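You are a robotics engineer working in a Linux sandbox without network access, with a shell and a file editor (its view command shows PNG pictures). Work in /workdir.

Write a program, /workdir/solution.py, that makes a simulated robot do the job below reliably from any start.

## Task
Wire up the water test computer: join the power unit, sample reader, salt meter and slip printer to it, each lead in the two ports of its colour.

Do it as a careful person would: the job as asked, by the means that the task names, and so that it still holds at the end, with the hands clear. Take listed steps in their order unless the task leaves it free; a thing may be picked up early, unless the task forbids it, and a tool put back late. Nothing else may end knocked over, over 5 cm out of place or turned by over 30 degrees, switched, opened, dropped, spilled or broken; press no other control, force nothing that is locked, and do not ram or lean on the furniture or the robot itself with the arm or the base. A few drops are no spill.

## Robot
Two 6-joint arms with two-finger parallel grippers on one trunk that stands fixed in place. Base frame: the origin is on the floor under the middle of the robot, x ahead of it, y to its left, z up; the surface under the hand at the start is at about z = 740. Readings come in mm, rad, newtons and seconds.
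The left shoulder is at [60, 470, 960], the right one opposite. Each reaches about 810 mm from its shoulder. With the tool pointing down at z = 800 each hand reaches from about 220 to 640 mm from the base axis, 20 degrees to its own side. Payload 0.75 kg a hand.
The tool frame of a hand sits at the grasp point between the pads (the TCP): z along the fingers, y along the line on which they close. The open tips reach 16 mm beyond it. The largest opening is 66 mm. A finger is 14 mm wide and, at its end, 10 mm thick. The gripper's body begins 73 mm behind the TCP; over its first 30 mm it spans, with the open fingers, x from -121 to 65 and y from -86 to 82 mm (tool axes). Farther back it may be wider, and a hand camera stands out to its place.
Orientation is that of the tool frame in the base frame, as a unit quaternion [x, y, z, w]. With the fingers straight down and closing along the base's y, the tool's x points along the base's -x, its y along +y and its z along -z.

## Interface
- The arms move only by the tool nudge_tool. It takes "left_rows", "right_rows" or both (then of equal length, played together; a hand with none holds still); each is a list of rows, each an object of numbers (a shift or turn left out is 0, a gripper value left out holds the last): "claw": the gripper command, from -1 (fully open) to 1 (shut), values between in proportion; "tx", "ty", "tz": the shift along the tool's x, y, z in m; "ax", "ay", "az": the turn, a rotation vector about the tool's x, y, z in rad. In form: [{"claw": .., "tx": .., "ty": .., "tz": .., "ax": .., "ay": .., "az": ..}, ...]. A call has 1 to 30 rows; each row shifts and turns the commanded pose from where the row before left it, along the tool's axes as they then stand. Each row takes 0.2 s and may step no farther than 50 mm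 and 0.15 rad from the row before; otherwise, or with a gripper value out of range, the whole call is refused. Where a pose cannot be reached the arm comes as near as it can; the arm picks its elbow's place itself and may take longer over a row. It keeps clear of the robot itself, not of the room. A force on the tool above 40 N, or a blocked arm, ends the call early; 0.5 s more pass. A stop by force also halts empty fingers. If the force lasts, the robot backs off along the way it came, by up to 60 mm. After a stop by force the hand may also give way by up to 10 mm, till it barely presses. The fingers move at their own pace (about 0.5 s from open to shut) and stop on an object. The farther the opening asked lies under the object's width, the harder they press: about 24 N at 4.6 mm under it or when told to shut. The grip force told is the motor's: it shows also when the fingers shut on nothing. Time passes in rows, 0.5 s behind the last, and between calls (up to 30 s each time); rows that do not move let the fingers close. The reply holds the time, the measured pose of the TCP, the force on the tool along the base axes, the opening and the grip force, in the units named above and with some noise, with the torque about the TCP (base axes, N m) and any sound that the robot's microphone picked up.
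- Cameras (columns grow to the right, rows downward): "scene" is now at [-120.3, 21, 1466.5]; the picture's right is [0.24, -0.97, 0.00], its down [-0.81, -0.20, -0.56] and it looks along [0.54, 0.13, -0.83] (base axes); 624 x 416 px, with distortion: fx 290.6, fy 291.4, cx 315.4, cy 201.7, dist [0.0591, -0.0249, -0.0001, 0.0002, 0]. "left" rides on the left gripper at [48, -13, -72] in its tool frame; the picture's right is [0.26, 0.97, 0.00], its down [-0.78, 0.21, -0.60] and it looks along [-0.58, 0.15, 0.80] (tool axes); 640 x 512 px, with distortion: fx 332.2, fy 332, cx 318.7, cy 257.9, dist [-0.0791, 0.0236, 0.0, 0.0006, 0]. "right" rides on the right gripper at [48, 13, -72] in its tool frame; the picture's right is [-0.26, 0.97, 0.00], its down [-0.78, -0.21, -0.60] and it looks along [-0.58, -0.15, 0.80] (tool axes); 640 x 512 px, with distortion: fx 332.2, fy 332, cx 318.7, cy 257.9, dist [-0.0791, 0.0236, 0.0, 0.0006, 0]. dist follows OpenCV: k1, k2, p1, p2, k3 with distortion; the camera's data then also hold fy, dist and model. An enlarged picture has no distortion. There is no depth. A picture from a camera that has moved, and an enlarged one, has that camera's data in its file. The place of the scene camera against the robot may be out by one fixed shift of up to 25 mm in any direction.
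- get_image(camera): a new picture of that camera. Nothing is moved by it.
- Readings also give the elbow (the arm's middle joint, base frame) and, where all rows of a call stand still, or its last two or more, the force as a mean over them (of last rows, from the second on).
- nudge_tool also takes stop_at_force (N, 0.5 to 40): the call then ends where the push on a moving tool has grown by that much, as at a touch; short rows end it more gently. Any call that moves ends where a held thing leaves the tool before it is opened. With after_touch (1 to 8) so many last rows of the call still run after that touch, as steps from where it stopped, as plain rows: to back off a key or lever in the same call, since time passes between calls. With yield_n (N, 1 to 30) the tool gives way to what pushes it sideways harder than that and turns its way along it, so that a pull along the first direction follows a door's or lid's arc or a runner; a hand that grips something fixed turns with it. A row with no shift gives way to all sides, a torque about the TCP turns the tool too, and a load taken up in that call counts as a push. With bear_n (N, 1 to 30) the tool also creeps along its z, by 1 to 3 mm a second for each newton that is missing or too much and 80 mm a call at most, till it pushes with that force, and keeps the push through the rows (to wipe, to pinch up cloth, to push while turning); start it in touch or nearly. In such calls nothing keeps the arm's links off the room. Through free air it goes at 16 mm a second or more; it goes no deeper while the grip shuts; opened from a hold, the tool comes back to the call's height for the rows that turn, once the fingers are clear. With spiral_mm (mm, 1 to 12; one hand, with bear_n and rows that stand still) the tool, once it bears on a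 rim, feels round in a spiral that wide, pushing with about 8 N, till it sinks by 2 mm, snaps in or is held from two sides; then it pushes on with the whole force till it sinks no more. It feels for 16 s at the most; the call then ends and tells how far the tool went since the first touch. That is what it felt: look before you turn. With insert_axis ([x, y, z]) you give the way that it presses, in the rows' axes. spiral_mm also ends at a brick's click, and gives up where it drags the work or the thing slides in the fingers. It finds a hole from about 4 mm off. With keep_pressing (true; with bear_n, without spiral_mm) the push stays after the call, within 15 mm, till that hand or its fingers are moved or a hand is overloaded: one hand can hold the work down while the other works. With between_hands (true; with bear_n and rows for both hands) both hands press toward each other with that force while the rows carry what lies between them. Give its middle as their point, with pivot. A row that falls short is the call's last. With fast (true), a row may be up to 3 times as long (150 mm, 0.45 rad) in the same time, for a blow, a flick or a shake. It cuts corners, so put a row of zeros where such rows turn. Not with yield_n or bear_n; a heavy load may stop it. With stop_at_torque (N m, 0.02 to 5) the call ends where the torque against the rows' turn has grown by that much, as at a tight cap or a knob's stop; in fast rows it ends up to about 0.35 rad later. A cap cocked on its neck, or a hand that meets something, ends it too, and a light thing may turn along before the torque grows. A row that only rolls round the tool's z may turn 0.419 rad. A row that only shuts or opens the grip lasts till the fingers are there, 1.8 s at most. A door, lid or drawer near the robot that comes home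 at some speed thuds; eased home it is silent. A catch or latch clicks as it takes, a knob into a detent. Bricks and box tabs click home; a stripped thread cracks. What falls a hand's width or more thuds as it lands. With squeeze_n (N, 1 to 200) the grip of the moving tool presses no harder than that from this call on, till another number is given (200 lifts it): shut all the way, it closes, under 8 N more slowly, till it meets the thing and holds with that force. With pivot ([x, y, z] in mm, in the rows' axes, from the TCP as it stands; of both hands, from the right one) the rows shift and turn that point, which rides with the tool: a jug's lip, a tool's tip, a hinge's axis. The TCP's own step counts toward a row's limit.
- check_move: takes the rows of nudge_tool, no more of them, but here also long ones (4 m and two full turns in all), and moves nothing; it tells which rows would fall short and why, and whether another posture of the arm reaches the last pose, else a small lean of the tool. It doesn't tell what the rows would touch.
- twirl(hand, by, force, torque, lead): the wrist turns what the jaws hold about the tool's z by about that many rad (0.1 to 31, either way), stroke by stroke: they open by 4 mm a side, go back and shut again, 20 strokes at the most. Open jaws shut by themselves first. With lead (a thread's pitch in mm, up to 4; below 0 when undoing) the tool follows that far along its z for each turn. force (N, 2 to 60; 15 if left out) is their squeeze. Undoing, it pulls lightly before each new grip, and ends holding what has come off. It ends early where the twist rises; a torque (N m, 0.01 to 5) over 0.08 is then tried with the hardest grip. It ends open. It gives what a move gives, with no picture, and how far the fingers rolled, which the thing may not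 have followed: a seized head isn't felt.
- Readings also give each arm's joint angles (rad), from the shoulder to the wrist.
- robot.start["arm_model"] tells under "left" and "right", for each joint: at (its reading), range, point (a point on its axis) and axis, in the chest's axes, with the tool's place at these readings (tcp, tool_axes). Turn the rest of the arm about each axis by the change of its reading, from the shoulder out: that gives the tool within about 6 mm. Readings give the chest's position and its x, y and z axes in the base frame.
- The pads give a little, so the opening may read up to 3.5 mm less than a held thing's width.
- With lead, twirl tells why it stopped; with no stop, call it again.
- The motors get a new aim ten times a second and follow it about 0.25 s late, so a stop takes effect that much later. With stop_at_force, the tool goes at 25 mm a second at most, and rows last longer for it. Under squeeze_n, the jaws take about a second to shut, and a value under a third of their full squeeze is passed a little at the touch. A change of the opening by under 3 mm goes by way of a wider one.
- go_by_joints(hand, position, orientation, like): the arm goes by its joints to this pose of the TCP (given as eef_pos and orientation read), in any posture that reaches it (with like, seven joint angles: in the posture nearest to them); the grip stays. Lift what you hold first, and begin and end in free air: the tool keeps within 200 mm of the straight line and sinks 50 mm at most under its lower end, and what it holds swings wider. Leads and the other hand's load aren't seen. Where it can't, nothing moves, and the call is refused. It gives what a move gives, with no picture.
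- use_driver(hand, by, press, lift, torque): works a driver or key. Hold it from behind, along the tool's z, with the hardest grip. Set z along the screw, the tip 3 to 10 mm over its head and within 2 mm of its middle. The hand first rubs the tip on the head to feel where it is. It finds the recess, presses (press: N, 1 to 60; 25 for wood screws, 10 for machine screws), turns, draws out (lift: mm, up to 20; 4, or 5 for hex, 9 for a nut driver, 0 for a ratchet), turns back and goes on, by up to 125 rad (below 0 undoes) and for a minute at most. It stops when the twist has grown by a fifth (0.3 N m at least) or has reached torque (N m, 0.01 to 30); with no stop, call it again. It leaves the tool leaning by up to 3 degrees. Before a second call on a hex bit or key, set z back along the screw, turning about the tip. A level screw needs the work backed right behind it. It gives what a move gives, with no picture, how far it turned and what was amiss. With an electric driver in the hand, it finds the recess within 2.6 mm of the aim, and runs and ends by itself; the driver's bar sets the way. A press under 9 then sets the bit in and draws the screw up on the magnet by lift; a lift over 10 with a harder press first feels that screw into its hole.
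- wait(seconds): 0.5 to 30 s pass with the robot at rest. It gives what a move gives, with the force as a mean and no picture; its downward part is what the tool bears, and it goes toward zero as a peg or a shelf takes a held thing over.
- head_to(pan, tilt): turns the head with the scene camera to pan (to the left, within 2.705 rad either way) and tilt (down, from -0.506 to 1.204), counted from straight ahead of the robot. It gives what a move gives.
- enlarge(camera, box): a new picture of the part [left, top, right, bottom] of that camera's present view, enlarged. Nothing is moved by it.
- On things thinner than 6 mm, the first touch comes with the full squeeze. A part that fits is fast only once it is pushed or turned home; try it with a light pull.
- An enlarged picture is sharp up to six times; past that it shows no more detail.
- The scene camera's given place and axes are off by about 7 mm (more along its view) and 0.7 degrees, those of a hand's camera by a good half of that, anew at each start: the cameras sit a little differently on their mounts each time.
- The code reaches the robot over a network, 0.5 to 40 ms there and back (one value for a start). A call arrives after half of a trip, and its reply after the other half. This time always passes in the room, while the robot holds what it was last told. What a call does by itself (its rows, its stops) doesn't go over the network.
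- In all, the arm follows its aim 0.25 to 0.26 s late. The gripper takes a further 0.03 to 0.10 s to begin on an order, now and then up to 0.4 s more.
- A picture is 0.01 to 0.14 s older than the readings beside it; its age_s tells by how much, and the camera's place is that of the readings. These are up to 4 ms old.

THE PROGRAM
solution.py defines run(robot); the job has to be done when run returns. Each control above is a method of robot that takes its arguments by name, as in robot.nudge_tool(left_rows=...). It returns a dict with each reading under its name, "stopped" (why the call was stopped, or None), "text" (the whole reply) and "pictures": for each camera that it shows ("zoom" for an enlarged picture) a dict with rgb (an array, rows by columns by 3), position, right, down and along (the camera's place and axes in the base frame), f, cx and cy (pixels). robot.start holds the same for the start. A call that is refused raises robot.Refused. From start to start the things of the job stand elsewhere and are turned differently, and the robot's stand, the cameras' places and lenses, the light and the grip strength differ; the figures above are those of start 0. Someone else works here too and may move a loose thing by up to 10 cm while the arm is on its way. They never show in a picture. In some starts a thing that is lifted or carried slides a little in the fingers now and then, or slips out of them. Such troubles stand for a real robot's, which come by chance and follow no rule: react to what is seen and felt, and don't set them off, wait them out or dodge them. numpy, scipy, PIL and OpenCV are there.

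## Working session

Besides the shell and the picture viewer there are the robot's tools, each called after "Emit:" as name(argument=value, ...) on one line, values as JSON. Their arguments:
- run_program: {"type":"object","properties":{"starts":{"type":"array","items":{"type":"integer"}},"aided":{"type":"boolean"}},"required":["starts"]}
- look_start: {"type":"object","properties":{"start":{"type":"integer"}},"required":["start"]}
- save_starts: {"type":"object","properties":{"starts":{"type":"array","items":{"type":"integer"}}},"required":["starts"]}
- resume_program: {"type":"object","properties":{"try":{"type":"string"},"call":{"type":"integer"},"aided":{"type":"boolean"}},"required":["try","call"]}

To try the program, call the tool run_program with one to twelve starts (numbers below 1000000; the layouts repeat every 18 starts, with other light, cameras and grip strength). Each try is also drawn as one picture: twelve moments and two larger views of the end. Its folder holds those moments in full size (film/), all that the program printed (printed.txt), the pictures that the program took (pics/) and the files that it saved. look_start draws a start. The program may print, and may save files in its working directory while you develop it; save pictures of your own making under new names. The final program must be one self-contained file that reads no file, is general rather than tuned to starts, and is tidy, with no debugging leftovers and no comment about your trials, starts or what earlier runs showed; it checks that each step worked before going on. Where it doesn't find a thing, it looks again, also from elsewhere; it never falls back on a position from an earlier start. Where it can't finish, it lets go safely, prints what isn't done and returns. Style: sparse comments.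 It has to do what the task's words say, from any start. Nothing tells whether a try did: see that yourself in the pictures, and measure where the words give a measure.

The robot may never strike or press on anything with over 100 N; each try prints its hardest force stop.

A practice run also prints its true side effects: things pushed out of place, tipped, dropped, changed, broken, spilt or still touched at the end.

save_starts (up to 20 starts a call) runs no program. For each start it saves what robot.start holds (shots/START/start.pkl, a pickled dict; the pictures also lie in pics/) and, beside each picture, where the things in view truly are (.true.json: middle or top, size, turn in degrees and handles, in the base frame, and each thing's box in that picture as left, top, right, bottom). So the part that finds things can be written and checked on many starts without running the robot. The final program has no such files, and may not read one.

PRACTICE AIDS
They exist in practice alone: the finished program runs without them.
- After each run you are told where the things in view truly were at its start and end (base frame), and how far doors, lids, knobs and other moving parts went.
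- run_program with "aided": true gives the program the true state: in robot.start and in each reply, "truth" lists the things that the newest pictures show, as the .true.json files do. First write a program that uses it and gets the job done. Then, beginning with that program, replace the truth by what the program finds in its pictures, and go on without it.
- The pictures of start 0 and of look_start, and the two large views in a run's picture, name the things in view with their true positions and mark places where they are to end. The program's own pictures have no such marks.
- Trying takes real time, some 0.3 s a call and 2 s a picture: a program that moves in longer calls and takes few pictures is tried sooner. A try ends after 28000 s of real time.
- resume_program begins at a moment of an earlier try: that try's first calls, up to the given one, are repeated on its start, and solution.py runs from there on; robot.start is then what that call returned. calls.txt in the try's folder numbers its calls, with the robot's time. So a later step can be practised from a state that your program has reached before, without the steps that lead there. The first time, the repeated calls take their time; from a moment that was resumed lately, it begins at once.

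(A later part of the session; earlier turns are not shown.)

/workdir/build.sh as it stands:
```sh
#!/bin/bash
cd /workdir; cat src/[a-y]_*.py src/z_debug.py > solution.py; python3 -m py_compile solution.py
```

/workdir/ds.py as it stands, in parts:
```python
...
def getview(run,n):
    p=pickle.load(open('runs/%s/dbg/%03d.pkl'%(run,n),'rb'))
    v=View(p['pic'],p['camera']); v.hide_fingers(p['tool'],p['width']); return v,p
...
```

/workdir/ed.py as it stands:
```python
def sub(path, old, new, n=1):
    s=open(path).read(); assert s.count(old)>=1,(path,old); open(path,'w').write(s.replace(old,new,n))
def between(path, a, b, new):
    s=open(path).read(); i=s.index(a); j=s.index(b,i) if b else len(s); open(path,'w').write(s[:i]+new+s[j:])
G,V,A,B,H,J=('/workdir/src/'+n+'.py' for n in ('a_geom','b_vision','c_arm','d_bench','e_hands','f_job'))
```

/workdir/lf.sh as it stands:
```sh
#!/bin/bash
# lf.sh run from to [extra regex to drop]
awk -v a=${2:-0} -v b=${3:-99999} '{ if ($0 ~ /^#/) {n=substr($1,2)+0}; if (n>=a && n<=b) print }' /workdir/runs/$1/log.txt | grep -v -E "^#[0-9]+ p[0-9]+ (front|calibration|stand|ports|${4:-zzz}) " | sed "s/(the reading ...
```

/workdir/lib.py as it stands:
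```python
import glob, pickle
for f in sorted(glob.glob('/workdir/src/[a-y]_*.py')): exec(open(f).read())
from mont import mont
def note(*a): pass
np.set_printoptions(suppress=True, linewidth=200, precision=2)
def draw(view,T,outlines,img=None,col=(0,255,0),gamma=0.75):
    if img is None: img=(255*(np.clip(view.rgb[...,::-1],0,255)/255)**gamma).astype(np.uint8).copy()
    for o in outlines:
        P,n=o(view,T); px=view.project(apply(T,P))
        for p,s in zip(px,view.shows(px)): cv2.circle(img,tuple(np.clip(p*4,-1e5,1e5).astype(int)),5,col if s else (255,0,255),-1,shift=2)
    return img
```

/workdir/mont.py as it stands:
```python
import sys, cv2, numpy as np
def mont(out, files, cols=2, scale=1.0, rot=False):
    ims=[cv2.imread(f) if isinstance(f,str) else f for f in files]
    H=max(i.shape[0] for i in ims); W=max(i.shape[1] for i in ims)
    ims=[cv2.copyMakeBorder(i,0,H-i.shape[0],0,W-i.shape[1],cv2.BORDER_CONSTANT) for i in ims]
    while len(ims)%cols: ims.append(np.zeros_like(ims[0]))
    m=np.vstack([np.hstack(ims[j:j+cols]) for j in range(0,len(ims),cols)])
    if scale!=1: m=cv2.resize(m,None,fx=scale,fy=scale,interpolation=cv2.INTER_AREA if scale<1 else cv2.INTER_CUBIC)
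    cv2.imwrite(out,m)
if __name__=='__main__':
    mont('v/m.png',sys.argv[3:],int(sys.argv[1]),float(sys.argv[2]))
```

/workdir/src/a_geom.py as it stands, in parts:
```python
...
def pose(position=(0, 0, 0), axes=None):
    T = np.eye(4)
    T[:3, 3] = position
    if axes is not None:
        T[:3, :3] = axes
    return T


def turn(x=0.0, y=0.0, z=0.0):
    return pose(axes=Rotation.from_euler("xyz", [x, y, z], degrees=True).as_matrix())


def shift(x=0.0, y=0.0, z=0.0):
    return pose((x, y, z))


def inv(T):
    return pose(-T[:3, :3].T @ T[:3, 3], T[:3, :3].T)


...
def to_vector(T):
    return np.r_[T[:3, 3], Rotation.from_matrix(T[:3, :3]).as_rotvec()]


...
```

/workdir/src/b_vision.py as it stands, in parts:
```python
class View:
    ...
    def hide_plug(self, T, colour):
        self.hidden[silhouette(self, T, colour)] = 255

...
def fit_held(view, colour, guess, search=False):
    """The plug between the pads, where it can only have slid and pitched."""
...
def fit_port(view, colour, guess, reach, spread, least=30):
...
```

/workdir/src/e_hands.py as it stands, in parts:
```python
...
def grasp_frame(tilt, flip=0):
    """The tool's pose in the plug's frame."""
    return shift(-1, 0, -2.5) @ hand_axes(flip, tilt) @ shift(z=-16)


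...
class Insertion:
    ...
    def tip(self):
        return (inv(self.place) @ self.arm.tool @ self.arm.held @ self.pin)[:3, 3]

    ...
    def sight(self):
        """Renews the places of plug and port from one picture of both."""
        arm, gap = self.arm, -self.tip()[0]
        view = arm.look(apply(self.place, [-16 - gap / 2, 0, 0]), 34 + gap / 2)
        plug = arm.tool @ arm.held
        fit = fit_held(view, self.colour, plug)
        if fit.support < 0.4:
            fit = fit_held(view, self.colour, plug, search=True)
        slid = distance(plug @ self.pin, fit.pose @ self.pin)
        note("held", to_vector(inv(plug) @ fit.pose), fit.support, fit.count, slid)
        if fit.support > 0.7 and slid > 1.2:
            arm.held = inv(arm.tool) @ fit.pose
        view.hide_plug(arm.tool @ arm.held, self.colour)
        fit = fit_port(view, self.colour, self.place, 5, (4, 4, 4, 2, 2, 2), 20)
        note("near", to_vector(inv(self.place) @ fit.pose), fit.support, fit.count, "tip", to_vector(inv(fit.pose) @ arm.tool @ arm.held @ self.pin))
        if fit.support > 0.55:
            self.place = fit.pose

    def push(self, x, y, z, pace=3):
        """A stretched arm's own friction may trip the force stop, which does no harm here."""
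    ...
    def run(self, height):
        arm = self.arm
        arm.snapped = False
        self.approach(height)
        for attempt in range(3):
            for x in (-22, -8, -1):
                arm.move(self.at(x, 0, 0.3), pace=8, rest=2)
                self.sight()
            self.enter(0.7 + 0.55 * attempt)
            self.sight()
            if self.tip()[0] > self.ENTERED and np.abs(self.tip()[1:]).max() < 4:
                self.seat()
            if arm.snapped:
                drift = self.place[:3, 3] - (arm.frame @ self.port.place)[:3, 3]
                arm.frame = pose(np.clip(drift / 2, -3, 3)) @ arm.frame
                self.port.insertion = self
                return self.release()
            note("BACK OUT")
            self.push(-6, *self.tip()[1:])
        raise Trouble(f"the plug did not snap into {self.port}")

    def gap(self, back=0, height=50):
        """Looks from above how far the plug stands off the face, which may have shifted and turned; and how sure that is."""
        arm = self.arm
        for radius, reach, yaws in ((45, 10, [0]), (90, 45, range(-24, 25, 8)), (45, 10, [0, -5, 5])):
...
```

Emit:
run_program(starts=[28,29,34,38,115,67])

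```text
start 28: the program ran to its end; ended at 637 s after 482 calls; force stops 10, the hardest at 40 N; side effects: none; picture: runs/028_start28/film.png
truly, at the start (base frame, mm): blue lead middle [341.0, 361.0, 743.0]; blue plug middle [461.0, 439.0, 747.0], turned -90.0 degrees; blue plug middle [461.0, 285.0, 747.0], turned -90.0 degrees; black lead middle [325.0, 154.0, 743.0]; black plug middle [463.0, 191.0, 747.0], turned -108.0 degrees; black plug middle [417.0, 44.0, 747.0], turned -108.0 degrees; yellow lead middle [319.0, -125.0, 743.0]; yellow plug middle [427.0, -29.0, 747.0], turned -81.0 degrees; yellow plug middle [452.0, -181.0, 747.0], turned -81.0 degrees; red lead middle [269.0, -349.0, 743.0]; red plug middle [367.0, -242.0, 747.0], turned -75.0 degrees; red plug middle [407.0, -391.0, 747.0], turned -75.0 degrees; sample reader middle [598.0, 235.0, 791.0], turned -87.0 degrees; test computer middle [605.0, 0.0, 877.0], turned -90.0 degrees; salt meter middle [590.0, -226.0, 780.0], turned -88.0 degrees
truly, at the end (base frame, mm): blue lead middle [406.0, 99.0, 757.0]; blue plug middle [507.0, 231.0, 780.0], turned -87.0 degrees; blue plug middle [514.0, -31.0, 780.0], turned -90.0 degrees; black lead middle [406.0, 238.0, 759.0]; black plug middle [494.0, 390.0, 781.0], turned -88.0 degrees; black plug middle [513.0, 93.0, 780.0], turned -90.0 degrees; yellow lead middle [404.0, -223.0, 758.0]; yellow plug middle [517.0, -93.0, 780.0], turned -89.0 degrees; yellow plug middle [502.0, -365.0, 780.0], turned -95.0 degrees; red lead middle [402.0, -101.0, 758.0]; red plug middle [516.0, 31.0, 780.0], turned -89.0 degrees; red plug middle [502.0, -230.0, 780.0], turned -88.0 degrees; reagent tablet box middle [350.0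, 690.0, 748.0], turned 7.0 degrees; power unit middle [585.0, 392.0, 783.0], turned -89.0 degrees; slip printer middle [590.0, -374.0, 805.0], turned -95.0 degrees; white mailer right inner wall middle [369.0, 807.0, 741.0], turned to 0.0 degrees (shut 90.0, open 0.0)
truly, parts that move: white mailer right inner wall turns from 90 (shut) to 0 (open) degrees: 0 at the start, 0 to 0 on the way, 0 at the end; white mailer right wall top turns from 90 (shut) to 0 (open) degrees: 0 at the start, 0 to 0 on the way, 0 at the end
Trouble: no red plug lies where it was seen.
All four leads are plugged in.

start 29: the program ran to its end; ended at 565 s after 427 calls; force stops 8, the hardest at 40 N; side effects: none; picture: runs/028_start29/film.png
truly, at the start (base frame, mm): blue lead middle [246.0, 404.0, 742.0]; blue plug middle [388.0, 411.0, 747.0], turned -120.0 degrees; blue plug middle [311.0, 277.0, 747.0], turned -120.0 degrees; black lead middle [280.0, 181.0, 743.0]; black plug middle [412.0, 237.0, 747.0], turned -99.0 degrees; black plug middle [386.0, 85.0, 747.0], turned -99.0 degrees; yellow lead middle [317.0, -36.0, 743.0]; yellow plug middle [454.0, 8.0, 747.0], turned -104.0 degrees; yellow plug middle [416.0, -141.0, 747.0], turned -104.0 degrees; red lead middle [325.0, -314.0, 743.0]; red plug middle [439.0, -225.0, 747.0], turned -84.0 degrees; red plug middle [455.0, -378.0, 747.0], turned -84.0 degrees; test computer middle [584.0, 52.0, 877.0], turned -91.0 degrees; sample reader middle [594.0, 289.0, 791.0], turned -81.0 degrees; salt meter middle [605.0, -172.0, 780.0], turned -90.0 degrees
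truly, at the end (base frame, mm): blue lead middle [390.0, 150.0, 758.0]; blue plug middle [504.0, 275.0, 780.0], turned -81.0 degrees; blue plug middle [493.0, 22.0, 780.0], turned -92.0 degrees; black lead middle [407.0, 295.0, 758.0]; black plug middle [515.0, 440.0, 780.0], turned -90.0 degrees; black plug middle [495.0, 146.0, 780.0], turned -91.0 degrees; yellow lead middle [399.0, -176.0, 758.0]; yellow plug middle [494.0, -40.0, 780.0], turned -90.0 degrees; yellow plug middle [515.0, -309.0, 780.0], turned -91.0 degrees; red lead middle [398.0, -47.0, 757.0]; red plug middle [496.0, 84.0, 780.0], turned -91.0 degrees; red plug middle [517.0, -172.0, 780.0], turned -90.0 degrees; reagent tablet box middle [350.0, 740.0, 748.0], turned 7.0 degrees; power unit middle [605.0, 440.0, 783.0], turned -90.0 degrees; slip printer middle [603.0, -311.0, 805.0], turned -91.0 degrees; sample reader middle [594.0, 289.0, 791.0], turned -81.0 degrees
All four leads are plugged in.

start 34: the program ran to its end; ended at 459 s after 369 calls; force stops 3, the hardest at 40 N; side effects: none; picture: runs/028_start34/film.png
truly, at the start (base frame, mm): blue lead middle [272.0, 288.0, 744.0]; blue plug middle [414.0, 303.0, 747.0], turned -117.0 degrees; blue plug middle [346.0, 166.0, 747.0], turned -117.0 degrees; black lead middle [298.0, 159.0, 743.0]; black plug middle [422.0, 230.0, 747.0], turned -93.0 degrees; black plug middle [415.0, 76.0, 747.0], turned -93.0 degrees; yellow lead middle [304.0, -41.0, 743.0]; yellow plug middle [435.0, 20.0, 747.0], turned -97.0 degrees; yellow plug middle [416.0, -133.0, 747.0], turned -97.0 degrees; red lead middle [264.0, -333.0, 743.0]; red plug middle [336.0, -208.0, 747.0], turned -62.0 degrees; red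 plug middle [408.0, -344.0, 747.0], turned -62.0 degrees; salt meter middle [605.0, -172.0, 780.0], turned -90.0 degrees; test computer middle [580.0, 53.0, 877.0], turned -88.0 degrees; slip printer middle [594.0, -330.0, 805.0], turned -88.0 degrees
truly, at the end (base frame, mm): blue lead middle [400.0, 157.0, 757.0]; blue plug middle [514.0, 288.0, 780.0], turned -90.0 degrees; blue plug middle [491.0, 19.0, 779.0], turned -89.0 degrees; black lead middle [397.0, 291.0, 756.0]; black plug middle [500.0, 447.0, 780.0], turned -79.0 degrees; black plug middle [487.0, 143.0, 780.0], turned -89.0 degrees; yellow lead middle [399.0, -190.0, 757.0]; yellow plug middle [495.0, -43.0, 780.0], turned -87.0 degrees; yellow plug middle [505.0, -333.0, 780.0], turned -88.0 degrees; red lead middle [395.0, -53.0, 758.0]; red plug middle [491.0, 81.0, 780.0], turned -88.0 degrees; red plug middle [517.0, -172.0, 780.0], turned -90.0 degrees; reagent tablet box middle [350.0, 740.0, 748.0], turned 7.0 degrees; power unit middle [588.0, 465.0, 783.0], turned -79.0 degrees; slip printer middle [594.0, -330.0, 805.0], turned -88.0 degrees; sample reader middle [605.0, 288.0, 791.0], turned -90.0 degrees
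truly, parts that move: white mailer right inner wall turns from 90 (shut) to 0 (open) degrees: 0 at the start, 0 to 0 on the way, 0 at the end
All four leads are plugged in.

start 38: the program ran to its end; ended at 670 s after 501 calls; force stops 0; side effects: none; picture: runs/028_start38/film.png
truly, at the start (base frame, mm): blue lead middle [210.0, 312.0, 743.0]; blue plug middle [324.0, 399.0, 747.0], turned -85.0 degrees; blue plug middle [336.0, 245.0, 747.0], turned -85.0 degrees; black lead middle [239.0, 22.0, 744.0]; black plug middle [367.0, 87.0, 747.0], turned -96.0 degrees; black plug middle [351.0, -66.0, 747.0], turned -95.0 degrees; yellow lead middle [255.0, -72.0, 743.0]; yellow plug middle [388.0, -16.0, 747.0], turned -99.0 degrees; yellow plug middle [363.0, -168.0, 747.0], turned -99.0 degrees; red lead middle [249.0, -307.0, 743.0]; red plug middle [370.0, -227.0, 747.0], turned -89.0 degrees; red plug middle [373.0, -381.0, 747.0], turned -89.0 degrees; salt meter middle [528.0, -221.0, 780.0], turned -93.0 degrees; slip printer middle [536.0, -376.0, 805.0], turned -96.0 degrees; test computer middle [552.0, 9.0, 877.0], turned -90.0 degrees; sample reader middle [543.0, 245.0, 791.0], turned -87.0 degrees
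truly, at the end (base frame, mm): blue lead middle [352.0, 108.0, 756.0]; blue plug middle [453.0, 240.0, 779.0], turned -87.0 degrees; blue plug middle [461.0, -22.0, 780.0], turned -90.0 degrees; black lead middle [355.0, 244.0, 758.0]; black plug middle [445.0, 402.0, 781.0], turned -80.0 degrees; black plug middle [461.0, 101.0, 780.0], turned -90.0 degrees; yellow lead middle [351.0, -220.0, 760.0]; yellow plug middle [463.0, -85.0, 780.0], turned -89.0 degrees; yellow plug middle [447.0, -368.0, 780.0], turned -96.0 degrees; red lead middle [343.0, -87.0, 757.0]; red plug middle [464.0, 39.0, 780.0], turned -89.0 degrees; red plug middle [440.0, -217.0, 780.0], turned -93.0 degrees; reagent tablet box middle [300.0, 690.0, 748.0], turned 7.0 degrees; power unit middle [534.0, 417.0, 783.0], turned -81.0 degrees; slip printer middle [536.0, -376.0, 805.0], turned -96.0 degrees; sample reader middle [543.0, 245.0, 791.0], turned -87.0 degrees
truly, parts that move: white mailer right inner wall turns from 90 (shut) to 0 (open) degrees: 0 at the start, 0 to 0 on the way, 0 at the end
Trouble: the plug did not snap into the blue port of the computer.
All four leads are plugged in.

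start 115: the program ran to its end; ended at 941 s after 730 calls; force stops 3, the hardest at 40 N; side effects: none; picture: runs/028_start115/film.png
truly, at the start (base frame, mm): blue lead middle [254.0, 195.0, 743.0]; blue plug middle [367.0, 282.0, 747.0], turned -85.0 degrees; blue plug middle [380.0, 129.0, 747.0], turned -85.0 degrees; black lead middle [173.0, 86.0, 744.0]; black plug middle [294.0, 154.0, 748.0], turned -96.0 degrees; black plug middle [291.0, -2.0, 747.0], turned -97.0 degrees; yellow lead middle [220.0, 39.0, 743.0]; yellow plug middle [364.0, 28.0, 747.0], turned -126.0 degrees; yellow plug middle [272.0, -95.0, 747.0], turned -127.0 degrees; red plug middle [249.0, -212.0, 747.0], turned -97.0 degrees; red plug middle [230.0, -364.0, 747.0], turned -97.0 degrees; salt meter middle [490.0, -231.0, 780.0], turned -95.0 degrees; test computer middle [505.0, 0.0, 877.0], turned -90.0 degrees; sample reader middle [492.0, 248.0, 791.0], turned -87.0 degrees; slip printer middle [496.0, -382.0, 805.0], turned -93.0 degrees; power unit middle [493.0, 399.0, 783.0], turned -91.0 degrees
truly, at the end (base frame, mm): blue lead middle [305.0, 102.0, 756.0]; blue plug middle [401.0, 242.0, 780.0], turned -87.0 degrees; blue plug middle [415.0, -31.0, 780.0], turned -90.0 degrees; black lead middle [313.0, 244.0, 760.0]; black plug middle [403.0, 399.0, 780.0], turned -90.0 degrees; black plug middle [415.0, 93.0, 780.0], turned -91.0 degrees; yellow lead middle [310.0, -230.0, 758.0]; yellow plug middle [416.0, -93.0, 780.0], turned -89.0 degrees; yellow plug middle [408.0, -377.0, 780.0], turned -93.0 degrees; red lead middle [301.0, -99.0, 756.0]; red plug middle [417.0, 31.0, 780.0], turned -90.0 degrees; red plug middle [403.0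, -223.0, 780.0], turned -95.0 degrees; slip printer middle [496.0, -382.0, 805.0], turned -93.0 degrees; power unit middle [493.0, 399.0, 783.0], turned -90.0 degrees; reagent tablet box middle [250.0, 690.0, 748.0], turned 7.0 degrees; sample reader middle [492.0, 248.0, 791.0], turned -87.0 degrees
Trouble: the plug did not snap into the blue port of the computer.
All four leads are plugged in.

start 67: the program ran to its end; ended at 738 s after 542 calls; force stops 2, the hardest at 40 N; side effects: none; picture: runs/028_start67/film.png
truly, at the start (base frame, mm): blue lead middle [249.0, 338.0, 743.0]; blue plug middle [368.0, 417.0, 747.0], turned -89.0 degrees; blue plug middle [370.0, 263.0, 747.0], turned -89.0 degrees; black lead middle [253.0, 119.0, 744.0]; black plug middle [402.0, 142.0, 747.0], turned -113.0 degrees; black plug middle [326.0, 7.0, 747.0], turned -112.0 degrees; yellow lead middle [237.0, 53.0, 743.0]; yellow plug middle [379.0, 81.0, 747.0], turned -110.0 degrees; yellow plug middle [324.0, -63.0, 747.0], turned -111.0 degrees; red lead middle [280.0, -157.0, 743.0]; red plug middle [420.0, -119.0, 747.0], turned -107.0 degrees; red plug middle [375.0, -266.0, 747.0], turned -107.0 degrees; sample reader middle [541.0, 236.0, 791.0], turned -91.0 degrees; test computer middle [551.0, 6.0, 877.0], turned -89.0 degrees; salt meter middle [547.0, -206.0, 780.0], turned -90.0 degrees; power unit middle [551.0, 399.0, 783.0], turned -93.0 degrees
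truly, at the end (base frame, mm): blue lead middle [351.0, 106.0, 756.0]; blue plug middle [450.0, 237.0, 779.0], turned -91.0 degrees; blue plug middle [461.0, -26.0, 780.0], turned -90.0 degrees; black lead middle [365.0, 251.0, 760.0]; black plug middle [460.0, 404.0, 780.0], turned -92.0 degrees; black plug middle [460.0, 98.0, 780.0], turned -90.0 degrees; yellow lead middle [364.0, -228.0, 757.0]; yellow plug middle [464.0, -88.0, 780.0], turned -89.0 degrees; yellow plug middle [467.0, -376.0, 780.0], turned -90.0 degrees; red lead middle [350.0, -88.0, 758.0]; red plug middle [463.0, 35.0, 780.0], turned -89.0 degrees; red plug middle [459.0, -206.0, 780.0], turned -90.0 degrees; reagent tablet box middle [300.0, 690.0, 748.0], turned 7.0 degrees; power unit middle [551.0, 399.0, 783.0], turned -93.0 degrees; slip printer middle [555.0, -376.0, 805.0], turned -90.0 degrees; sample reader middle [541.0, 236.0, 791.0], turned -91.0 degrees
truly, parts that move: white mailer right inner wall turns from 90 (shut) to 0 (open) degrees: 0 at the start, 0 to 0 on the way, 0 at the end
All four leads are plugged in.
```

```bash
cd /workdir; ls runs/028_start28; for r in runs/028_*; do echo $r; grep -E "inspect" $r/log.txt | sed -E 's/the ([a-z]+) port of the ([a-z]+)( [a-z]+)? gap/\1-\2/' | awk '{printf "%s %s(%s,%s) ", $4,$5,$6,$8}'; echo; grep -c -E "TOW|DRAW|BACK OUT|TOPPLE" $r/log.txt; done
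```

```text
calls.txt
dbg
film
film.png
log.txt
pics
printed.txt
rec.pkl
solution.py
runs/028_start115
red-computer -0.51(1.00,0.74) black-computer -0.80(0.99,0.63) blue-sample -0.68(0.97,0.65) black-power -0.88(1.00,0.52) blue-computer -0.67(0.99,0.68) yellow-computer 0.66(0.99,0.60) red-salt -0.77(0.99,0.65) yellow-slip -0.59(0.99,0.55) 
12
runs/028_start28
black-computer -0.35(0.99,0.55) blue-sample -0.60(1.00,0.73) black-power -0.84(0.99,0.55) red-computer -0.80(0.99,0.76) blue-computer -0.48(0.99,0.75) yellow-computer -0.68(0.99,0.70) red-salt -0.48(1.00,0.71) yellow-slip -0.64(0.99,0.68) 
5
runs/028_start29
blue-computer 0.26(0.99,0.72) red-computer -0.55(0.97,0.69) black-computer -0.95(0.99,0.67) blue-sample -0.61(1.00,0.71) black-power -0.98(1.00,0.54) yellow-computer -0.19(0.95,0.64) red-salt -0.44(1.00,0.54) yellow-slip -0.58(0.99,0.64) 
4
runs/028_start34
blue-computer -0.38(0.98,0.63) red-computer -0.68(0.99,0.73) black-computer -0.81(0.99,0.68) blue-sample -0.63(0.96,0.67) black-power -0.94(1.00,0.65) yellow-computer -0.82(0.99,0.59) red-salt -0.74(1.00,0.67) yellow-slip -0.55(0.99,0.58) 
2
runs/028_start38
red-computer -0.45(0.99,0.75) black-computer -0.83(0.99,0.66) blue-sample -0.14(1.00,0.62) black-power -0.98(1.00,0.55) blue-computer -0.56(0.99,0.61) yellow-computer -0.24(0.98,0.70) red-salt -0.56(1.00,0.66) yellow-slip -0.60(0.99,0.66) 
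5
runs/028_start67
red-computer -0.62(0.99,0.75) black-computer -1.00(0.97,0.57) blue-sample -0.19(1.00,0.67) black-power -0.98(0.99,0.52) blue-computer -0.39(1.00,0.70) yellow-computer -0.41(0.98,0.72) red-salt -0.74(1.00,0.71) yellow-slip -0.54(0.98,0.73) 
6
```

```bash
cd /workdir && for r in 028_start38 028_start115; do n=$(grep -n "did not snap" runs/$r/log.txt | head -1 | cut -d: -f1); sed -n "$((n-75)),$((n+1))p" runs/$r/log.txt | grep -v -E " (held|miss|port|loose) " | cut -c1-150 | sed 's/the //g' | tail -52; echo; done
```

```text
#294 p59 plug2 [0.0 0.0 0.0 -4.3 2.6 0.1] 0.99 clutter (0, 0, 0, 0, 0, 0, 0, 0, 0, 0, 0, 0, 0, 0)
#297 p59 grip -3.00 0 17.10
#309 p60 plug blue 0.88 0.95 [3.2 7.3 -0.1 -2.7 3.5 6.1]
#311 p61 plug2 [0.0 0.0 0.0 -3.0 3.1 0.1] 0.96 clutter (3, 3, 2, 0, 0, 0, 0, 0, 0, 7, 64, 139, 230, 253)
#314 p61 grip -3.00 0 17.20
#314 p61 DRAW BACK
#318 p63 front edge -1.53
#320 p64 near [-2.8 -1.0 -3.0 0.1 0.2 -0.0] 0.00 97 tip [-19.8 2.7 -0.5 -0.4 4.6 0.9]
#322 p65 near [-1.6 -4.1 -4.6 -0.0 -0.1 0.1] 0.00 25 tip [-7.3 3.6 4.7 -0.1 0.4 -0.4]
#324 p66 near [3.1 -4.6 2.2 0.2 -0.2 -0.1] 0.37 49 tip [-2.7 5.8 -2.5 -0.1 0.1 0.3]
#325 p66 enter [1.6 -0.8 -0.2] [-12.2 17.0 4.3]
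#326 p66 enter [1.6 -1.8 -0.8] [-12.8 15.1 3.8]
#327 p66 enter [1.8 -1.8 -1.2] [4.1 -10.4 -7.0]
#328 p66 enter [1.6 2.7 -2.5] [6.3 -13.3 -6.5]
#329 p66 enter [1.4 -1.8 0.1] [-16.4 19.5 4.5]
#330 p66 enter [1.8 1.4 -4.8] [10.9 -21.5 -6.3]
#331 p66 enter [1.5 1.3 -2.7] [-5.1 4.5 -7.9]
#332 p66 enter [1.4 -2.0 0.7] [-12.5 12.2 4.2]
#333 p66 enter [1.5 -2.5 -1.6] [-1.0 -4.6 5.0]
#334 p66 enter [1.8 3.2 -7.0] [3.8 -10.0 -8.0]
#335 p67 near [1.6 -4.0 1.8 -0.0 0.0 0.2] 0.39 72 tip [0.3 7.1 -8.8 0.4 0.7 -0.2]
#335 p67 BACK OUT
#338 p68 near [-0.0 -4.2 -5.6 -0.1 -0.4 0.1] 0.00 73 tip [-23.1 6.5 2.5 0.2 0.6 0.1]
#340 p69 near [-1.6 -4.1 -4.6 -0.0 -0.1 0.0] 0.29 21 tip [-7.3 3.4 8.0 -0.1 0.1 -0.2]
#342 p70 near [-1.3 -2.6 -3.7 -0.0 -0.1 0.0] 0.00 28 tip [1.1 2.0 4.2 -0.1 0.1 -0.1]
#343 p70 enter [1.4 -1.8 -0.1] [-12.7 18.3 2.8]
#344 p70 enter [1.7 -1.8 -1.8] [-4.3 1.9 5.9]
#345 p70 enter [1.6 0.5 -2.9] [7.8 -14.5 -6.8]
#346 p70 enter [1.5 0.3 -0.6] [-3.9 3.4 -6.7]
#347 p70 enter [1.6 -3.1 0.1] [-14.9 19.1 4.0]
#348 p70 enter [1.8 -0.4 -5.7] [6.3 -14.9 -7.3]
#349 p70 enter [1.9 1.7 -3.6] [8.6 -16.1 -7.3]
#350 p70 enter [1.2 -3.3 1.5] [-15.5 17.7 3.9]
#351 p70 enter [1.7 -3.8 0.5] [8.3 -17.4 -3.2]
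#352 p70 enter [1.6 -0.1 -3.8] [8.7 -20.6 -6.0]
#353 p71 near [0.7 -3.5 1.7 -0.4 0.1 0.2] 0.38 65 tip [1.0 3.5 -5.5 0.7 0.4 -0.2]
#353 p71 BACK OUT
#356 p72 near [0.2 -4.2 -6.0 -0.2 -0.6 0.2] 0.00 83 tip [-23.2 4.4 2.5 0.5 0.7 0.1]
#358 p73 near [-1.4 -2.9 -4.2 0.0 -0.1 0.0] 0.27 20 tip [-5.5 3.1 8.4 -0.0 -0.3 -0.2]
#360 p74 near [4.8 -4.9 2.4 0.3 -0.5 -0.1] 0.35 59 tip [-5.7 4.7 -2.3 -0.6 0.7 0.2]
#361 p74 enter [1.4 -1.2 0.2] [-13.3 18.9 2.6]
#362 p74 enter [1.6 -2.2 -0.8] [-6.8 3.8 3.7]
#363 p74 enter [1.9 0.1 -3.3] [10.5 -20.3 -6.0]
#364 p74 enter [1.4 0.6 -0.2] [-3.2 2.0 -8.0]
#365 p74 enter [1.3 -3.8 1.8] [-12.9 14.0 4.2]
#366 p74 enter [2.2 1.4 -6.0] [8.7 -19.7 -7.1]
#367 p74 enter [1.6 2.7 -2.0] [-4.2 2.5 -8.3]
#368 p74 enter [1.4 -5.0 4.6] [-13.2 12.5 3.9]
#369 p74 enter [1.9 -0.6 -5.7] [0.5 -6.1 3.9]
#370 p74 enter [2.1 6.7 -5.0] [6.9 -15.6 -7.5]
#371 p75 near [2.2 -0.4 2.8 0.0 -0.1 0.1] 0.32 72 tip [-0.1 7.1 -7.8 0.8 1.0 -0.3]
#371 p75 BACK OUT

#504 p117 enter [3.5 -0.1 -0.4] [-12.6 -2.8 4.5]
#505 p117 enter [6.3 -0.4 -0.6] [-13.8 -3.1 4.2]
#506 p117 enter [9.1 -0.6 -0.8] [-19.5 -4.1 8.4]
#507 p118 near [0.2 -0.6 -0.1 0.0 -0.3 0.0] 1.00 29 tip [9.0 -0.0 -0.7 0.2 0.6 -0.3]
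#508 p118 seat [10.1 -0.3 -0.9] [-18.9 -3.7 12.8] False
#509 p118 seat [11.6 -0.3 -0.7] [-18.5 -3.7 12.4] False
#510 p118 !! ['heard: snap']
#510 p118 seat [13.1 -0.4 -0.8] [-18.9 -3.9 11.2] True
#511 p118 seat [14.2 -0.5 -0.9] [-21.4 -3.6 9.9] True
#512 p118 seat [14.3 -0.7 -1.1] [-25.7 -4.0 12.0] True
#532 p123 plug blue 0.54 0.93 [-8.8 -5.4 -4.1 1.2 7.8 -2.3]
#534 p124 plug2 [0.0 0.0 0.0 1.6 6.4 -0.1] 0.96 clutter (113, 39, 5, 1, 0, 1, 3, 3, 3, 3, 4, 4, 4, 5)
#537 p124 grip -3.00 0 17.20
#540 p126 front edge 1.01
#542 p127 near [-2.4 -0.6 -1.3 0.1 0.2 -0.0] 0.97 44 tip [-17.8 0.2 0.7 -0.0 -0.2 0.0]
#544 p128 near [-0.2 0.4 0.1 -0.0 0.1 0.1] 1.00 31 tip [-5.7 -2.2 1.4 -0.1 -1.0 -0.4]
#546 p129 near [-0.3 0.7 -0.6 0.0 0.1 0.0] 1.00 26 tip [-0.2 1.0 1.1 0.2 0.1 -0.1]
#547 p129 enter [3.9 0.1 -0.0] [-7.7 16.7 4.7]
#548 p129 enter [5.7 -0.4 -1.4] [-10.8 20.1 4.6]
#549 p130 near [0.1 0.4 -0.5 0.0 0.1 -0.0] 0.96 27 tip [5.6 -0.8 -0.9 -0.3 0.3 0.3]
#550 p130 seat [5.9 -1.2 -1.1] [-16.3 27.2 8.2] False
#551 p130 seat [5.6 -1.9 -1.4] [-18.4 28.7 9.3] False
#552 p130 seat [5.6 -1.9 -1.6] [-19.9 30.5 8.8] False
#553 p130 !! ['stopped in row 3 (left hand): force on tool passed its limit at 40 N (readings are from after stop)']
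#553 p130 seat [5.5 -1.6 -1.6] [-1.8 -0.6 2.2] False
#554 p130 seat [5.7 -2.1 -1.9] [-21.0 22.8 9.0] False
#555 p130 !! ['stopped in row 3 (left hand): force on tool passed its limit at 40 N (readings are from after stop)']
#555 p130 seat [5.5 -1.5 -1.7] [-1.6 2.3 2.6] False
#555 p130 BACK OUT
#558 p131 near [0.1 -1.3 0.9 -0.0 0.1 0.0] 1.00 24 tip [-22.7 1.3 2.7 -0.3 -0.2 0.2]
#560 p132 near [0.2 0.7 -0.5 0.0 0.1 -0.0] 0.99 32 tip [-6.0 -1.9 0.7 -0.5 0.5 -0.2]
#562 p133 near [-0.1 -0.2 -0.3 -0.0 0.1 0.0] 1.00 27 tip [-0.8 0.3 1.6 0.1 -0.4 -0.2]
#563 p133 enter [3.6 0.5 0.6] [-7.4 18.8 4.1]
#564 p133 enter [5.2 -0.2 -0.3] [-8.3 14.5 5.2]
#565 p134 near [0.1 0.7 -0.4 0.0 0.0 -0.0] 1.00 26 tip [5.1 -0.9 0.0 0.1 0.3 0.2]
#566 p134 seat [5.4 -1.2 -1.4] [-17.0 28.3 8.0] False
#567 p134 seat [5.5 -1.2 -1.5] [-17.5 26.8 8.9] False
#568 p134 seat [5.5 -1.3 -1.4] [-20.2 29.8 9.7] False
#569 p134 !! ['stopped in row 3 (left hand): force on tool passed its limit at 40 N (readings are from after stop)']
#569 p134 seat [5.3 -0.8 -1.5] [-3.3 0.5 2.0] False
#570 p134 seat [5.5 -1.4 -1.7] [-14.9 9.9 9.5] False
#571 p134 seat [5.7 -1.6 -2.0] [-24.1 29.5 10.4] False
#571 p134 BACK OUT
#574 p135 near [0.1 -1.0 1.3 -0.0 0.1 0.1] 1.00 25 tip [-22.6 0.3 3.1 -0.4 -0.4 0.5]
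#576 p136 near [-0.2 0.6 -0.5 -0.0 0.1 0.1] 1.00 30 tip [-5.9 -2.4 2.5 -0.4 -1.6 -0.5]
#578 p137 near [0.0 0.5 -0.5 0.0 0.0 -0.0] 1.00 28 tip [-0.5 0.5 1.2 0.4 0.1 0.2]
#579 p137 enter [5.1 -1.9 2.2] [-3.6 8.0 4.0]
#580 p138 near [0.2 -0.1 -0.2 0.0 0.0 -0.0] 1.00 25 tip [4.9 -1.9 2.4 -0.2 -0.2 -0.5]
#581 p138 seat [5.4 -3.6 1.2] [-11.0 20.2 3.8] False
#582 p138 seat [5.5 -5.1 0.4] [-13.6 21.1 5.6] False
#583 p138 seat [5.7 -5.9 -0.2] [-14.2 20.5 5.5] False
#583 p138 BACK OUT
```

```bash
cd /workdir && ./lf.sh 028_start38 314 322 | cut -c1-120; ./lf.sh 028_start115 512 545 "loose|miss"| cut -c1-140; python3 mont.py 4 0.6 runs/028_start38/dbg/0{62,63,64,66}.jpg runs/028_start115/dbg/{125,126,129,130}.jpg
```

```text
#314 p61 grip -3.00 0 17.20
#314 p61 DRAW BACK
#317 p62 held [3.4 0.1 -0.8 -0.1 -16.5 -0.3] 0.60 53
#318 p63 port [1.6 14.2 -9.8 -3.0 2.5 2.1] 0.97 86
#320 p64 held [-0.4 0.2 -0.4 -0.3 4.8 1.0] 0.98 52 2.53
#320 p64 near [-2.8 -1.0 -3.0 0.1 0.2 -0.0] 0.00 97 tip [-19.8 2.7 -0.5 -0.4 4.6 0.9]
#322 p65 held [-0.2 -0.0 0.1 0.1 0.5 0.2] 0.96 51 0.23
#322 p65 near [-1.6 -4.1 -4.6 -0.0 -0.1 0.1] 0.00 25 tip [-7.3 3.6 4.7 -0.1 0.4 -0.4]
#512 p118 seat [14.3 -0.7 -1.1] [-25.7 -4.0 12.0] True
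#530 p122 plan blue port of computer <306 -160 747 y-78> left tilt 38.00 cost 4.68 spot None 
#532 p123 plug blue 0.54 0.93 [-8.8 -5.4 -4.1 1.2 7.8 -2.3]
#534 p124 plug2 [0.0 0.0 0.0 1.6 6.4 -0.1] 0.96 clutter (113, 39, 5, 1, 0, 1, 3, 3, 3, 3, 4, 4, 4, 5)
#537 p124 grip -3.00 0 17.20
#539 p125 held [1.6 0.1 -0.3 0.3 4.5 -0.2] 0.99 39
#540 p126 port [-0.3 0.2 9.3 1.5 -2.5 -4.2] 0.96 110
#542 p127 held [0.0 -0.0 -0.0 0.1 -0.0 -0.1] 0.84 41 0.08
#542 p127 near [-2.4 -0.6 -1.3 0.1 0.2 -0.0] 0.97 44 tip [-17.8 0.2 0.7 -0.0 -0.2 0.0]
#544 p128 held [1.6 -0.2 -0.6 0.0 -0.6 -0.3] 0.79 40 1.70
#544 p128 near [-0.2 0.4 0.1 -0.0 0.1 0.1] 1.00 31 tip [-5.7 -2.2 1.4 -0.1 -1.0 -0.4]
```

View /workdir/v/m.png

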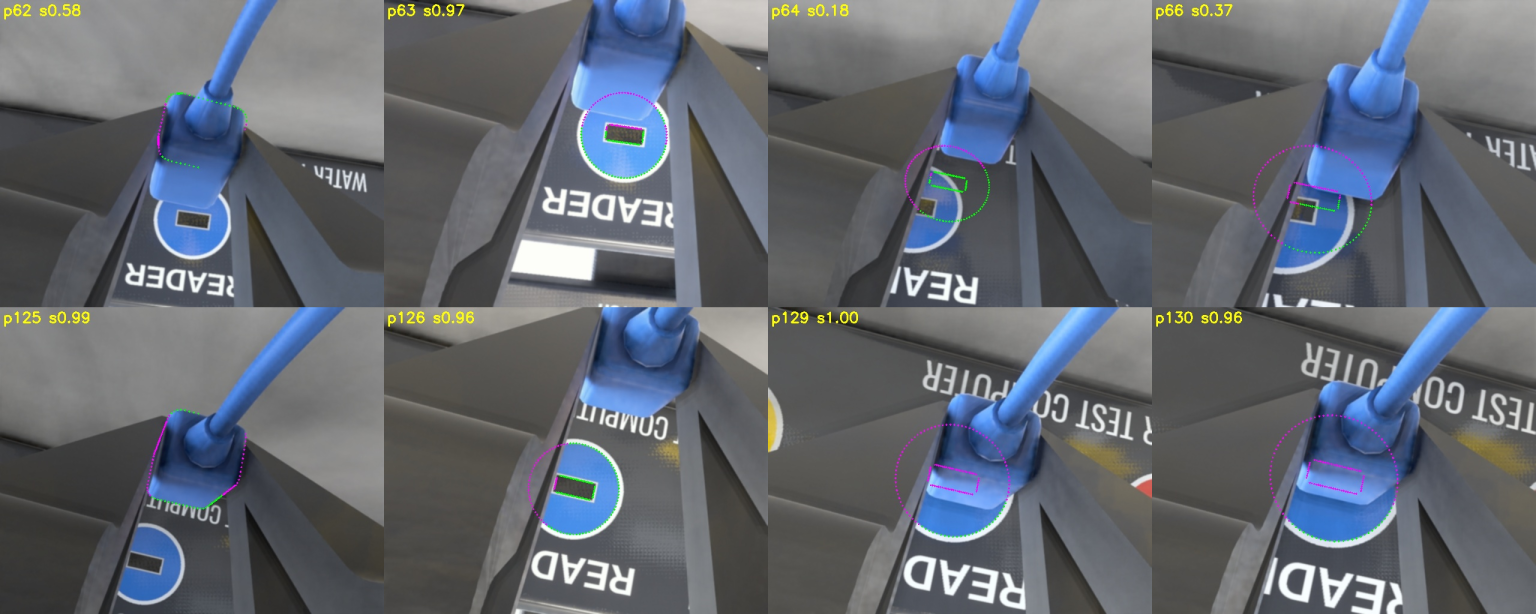

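```bash
cd /workdir && python3 - <<'E'
from ed import *
sub(H,'''        if fit.support > 0.55:
            self.place = fit.pose

    def push(''','''        if fit.support < 0.7:
            wide = fit_port(view, self.colour, self.place, 16, (10, 16, 16, 2, 2, 2))
            note("wide", to_vector(inv(self.place) @ wide.pose), wide.support, wide.count)
            fit = wide if wide.support > 0.85 else fit
        if fit.support > 0.55:
            self.place = fit.pose

    def push(''')
sub(H,'''            note("BACK OUT")
            self.push(-6, *self.tip()[1:])
''','''            note("BACK OUT")
            depth, *across = self.tip()
            # A pin that stalled this early was still on the face, which is farther off than it looked.
            if self.ENTERED < depth < self.ENTERED + 3:
                self.pin = self.pin @ shift(2 - depth)
            self.push(-6, *across)
''')
E
cat > t41.py <<'E'
from ds import *
for run,n,tilt in [('028_start38',64,20),('028_start38',65,20),('028_start38',66,20),('028_start38',68,20)]:
    v,p=getview(run,n)
    print([l for l in open(f'runs/{run}/log.txt') if ' plan ' in l and 'blue port of the computer' in l][0][:120]) if n==64 else 0
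    for pitch in (12,):
        g=p['tool']@inv(shift(-2)@grasp_frame(tilt))@turn(y=-pitch)
        h=fit_held(v,'blue',g,True); v.hide_plug(h.pose,'blue')
        gap={64:22,65:8,66:1,68:22}[n]
        place=h.pose@shift(24+gap)
        f=fit_port(v,'blue',place,16,(10,16,16,2,2,2)); print(n,h.support,f.support,f.count,(inv(place)@f.pose)[:3,3])
E
python3 t41.py
```

```text
#81 p12 plan the blue port of the computer <356 258 747 y3> left tilt 14.00 cost 10.38 spot <304 156 747 y0> wish

64 0.9880412344842443 0.9354535416358946 64 [  2.32 -12.6   11.86]
65 0.967348393883364 0.9664506586255811 63 [ 1.05 -9.48  7.34]
66 0.9838906028957409 0.9552191826143057 47 [ -1.15 -11.9    8.39]
68 0.9819749559891864 0.96680636907609 74 [  2.41 -10.09  10.19]
```

```bash
cd /workdir && ./build.sh && python3 t25.py 1 | cut -c1-200; cat > gaps.sh <<'E'
#!/bin/bash
for r in /workdir/runs/$1_*; do echo -n "$(basename $r): "; grep -E "inspect" $r/log.txt | sed -E 's/the ([a-z]+) port of the ([a-z]+)( [a-z]+)? gap/\1-\2/' | awk '{printf "%s ", ($5>0.3? $4":"$5 : $5)}'; for k in TOW DRAW "BACK OUT" TOPPLE " wide " EXCEPTION "CAME OUT" "MOVED" pop thud; do n=$(grep -c "$k" $r/log.txt); [ $n -gt 0 ] && echo -n "| $k $n "; done; echo; done
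E
chmod +x gaps.sh; ./gaps.sh 028
```

```text
 1 redLw(196,-249,0°r20) redLw(220,-213,0°r0) yelRw(136,-159,0°r14) redR bluRw(192,110,0°l14) bluL blaLw(84,146,18°l14) blaR blaL yelL yelR bluR redLr(177,-105,0°r0) redL
028_start115: -0.51 -0.80 -0.68 -0.88 -0.67 yellow-computer:0.66 -0.77 -0.59 | TOW 4 | DRAW 5 | BACK OUT 3 
028_start28: -0.35 -0.60 -0.84 -0.80 -0.48 -0.68 -0.48 -0.64 | DRAW 5 
028_start29: 0.26 -0.55 -0.95 -0.61 -0.98 -0.19 -0.44 -0.58 | DRAW 4 
028_start34: -0.38 -0.68 -0.81 -0.63 -0.94 -0.82 -0.74 -0.55 | DRAW 2 
028_start38: -0.45 -0.83 -0.14 -0.98 -0.56 -0.24 -0.56 -0.60 | DRAW 2 | BACK OUT 3 
028_start67: -0.62 -1.00 -0.19 -0.98 -0.39 -0.41 -0.74 -0.54 | DRAW 6 
```

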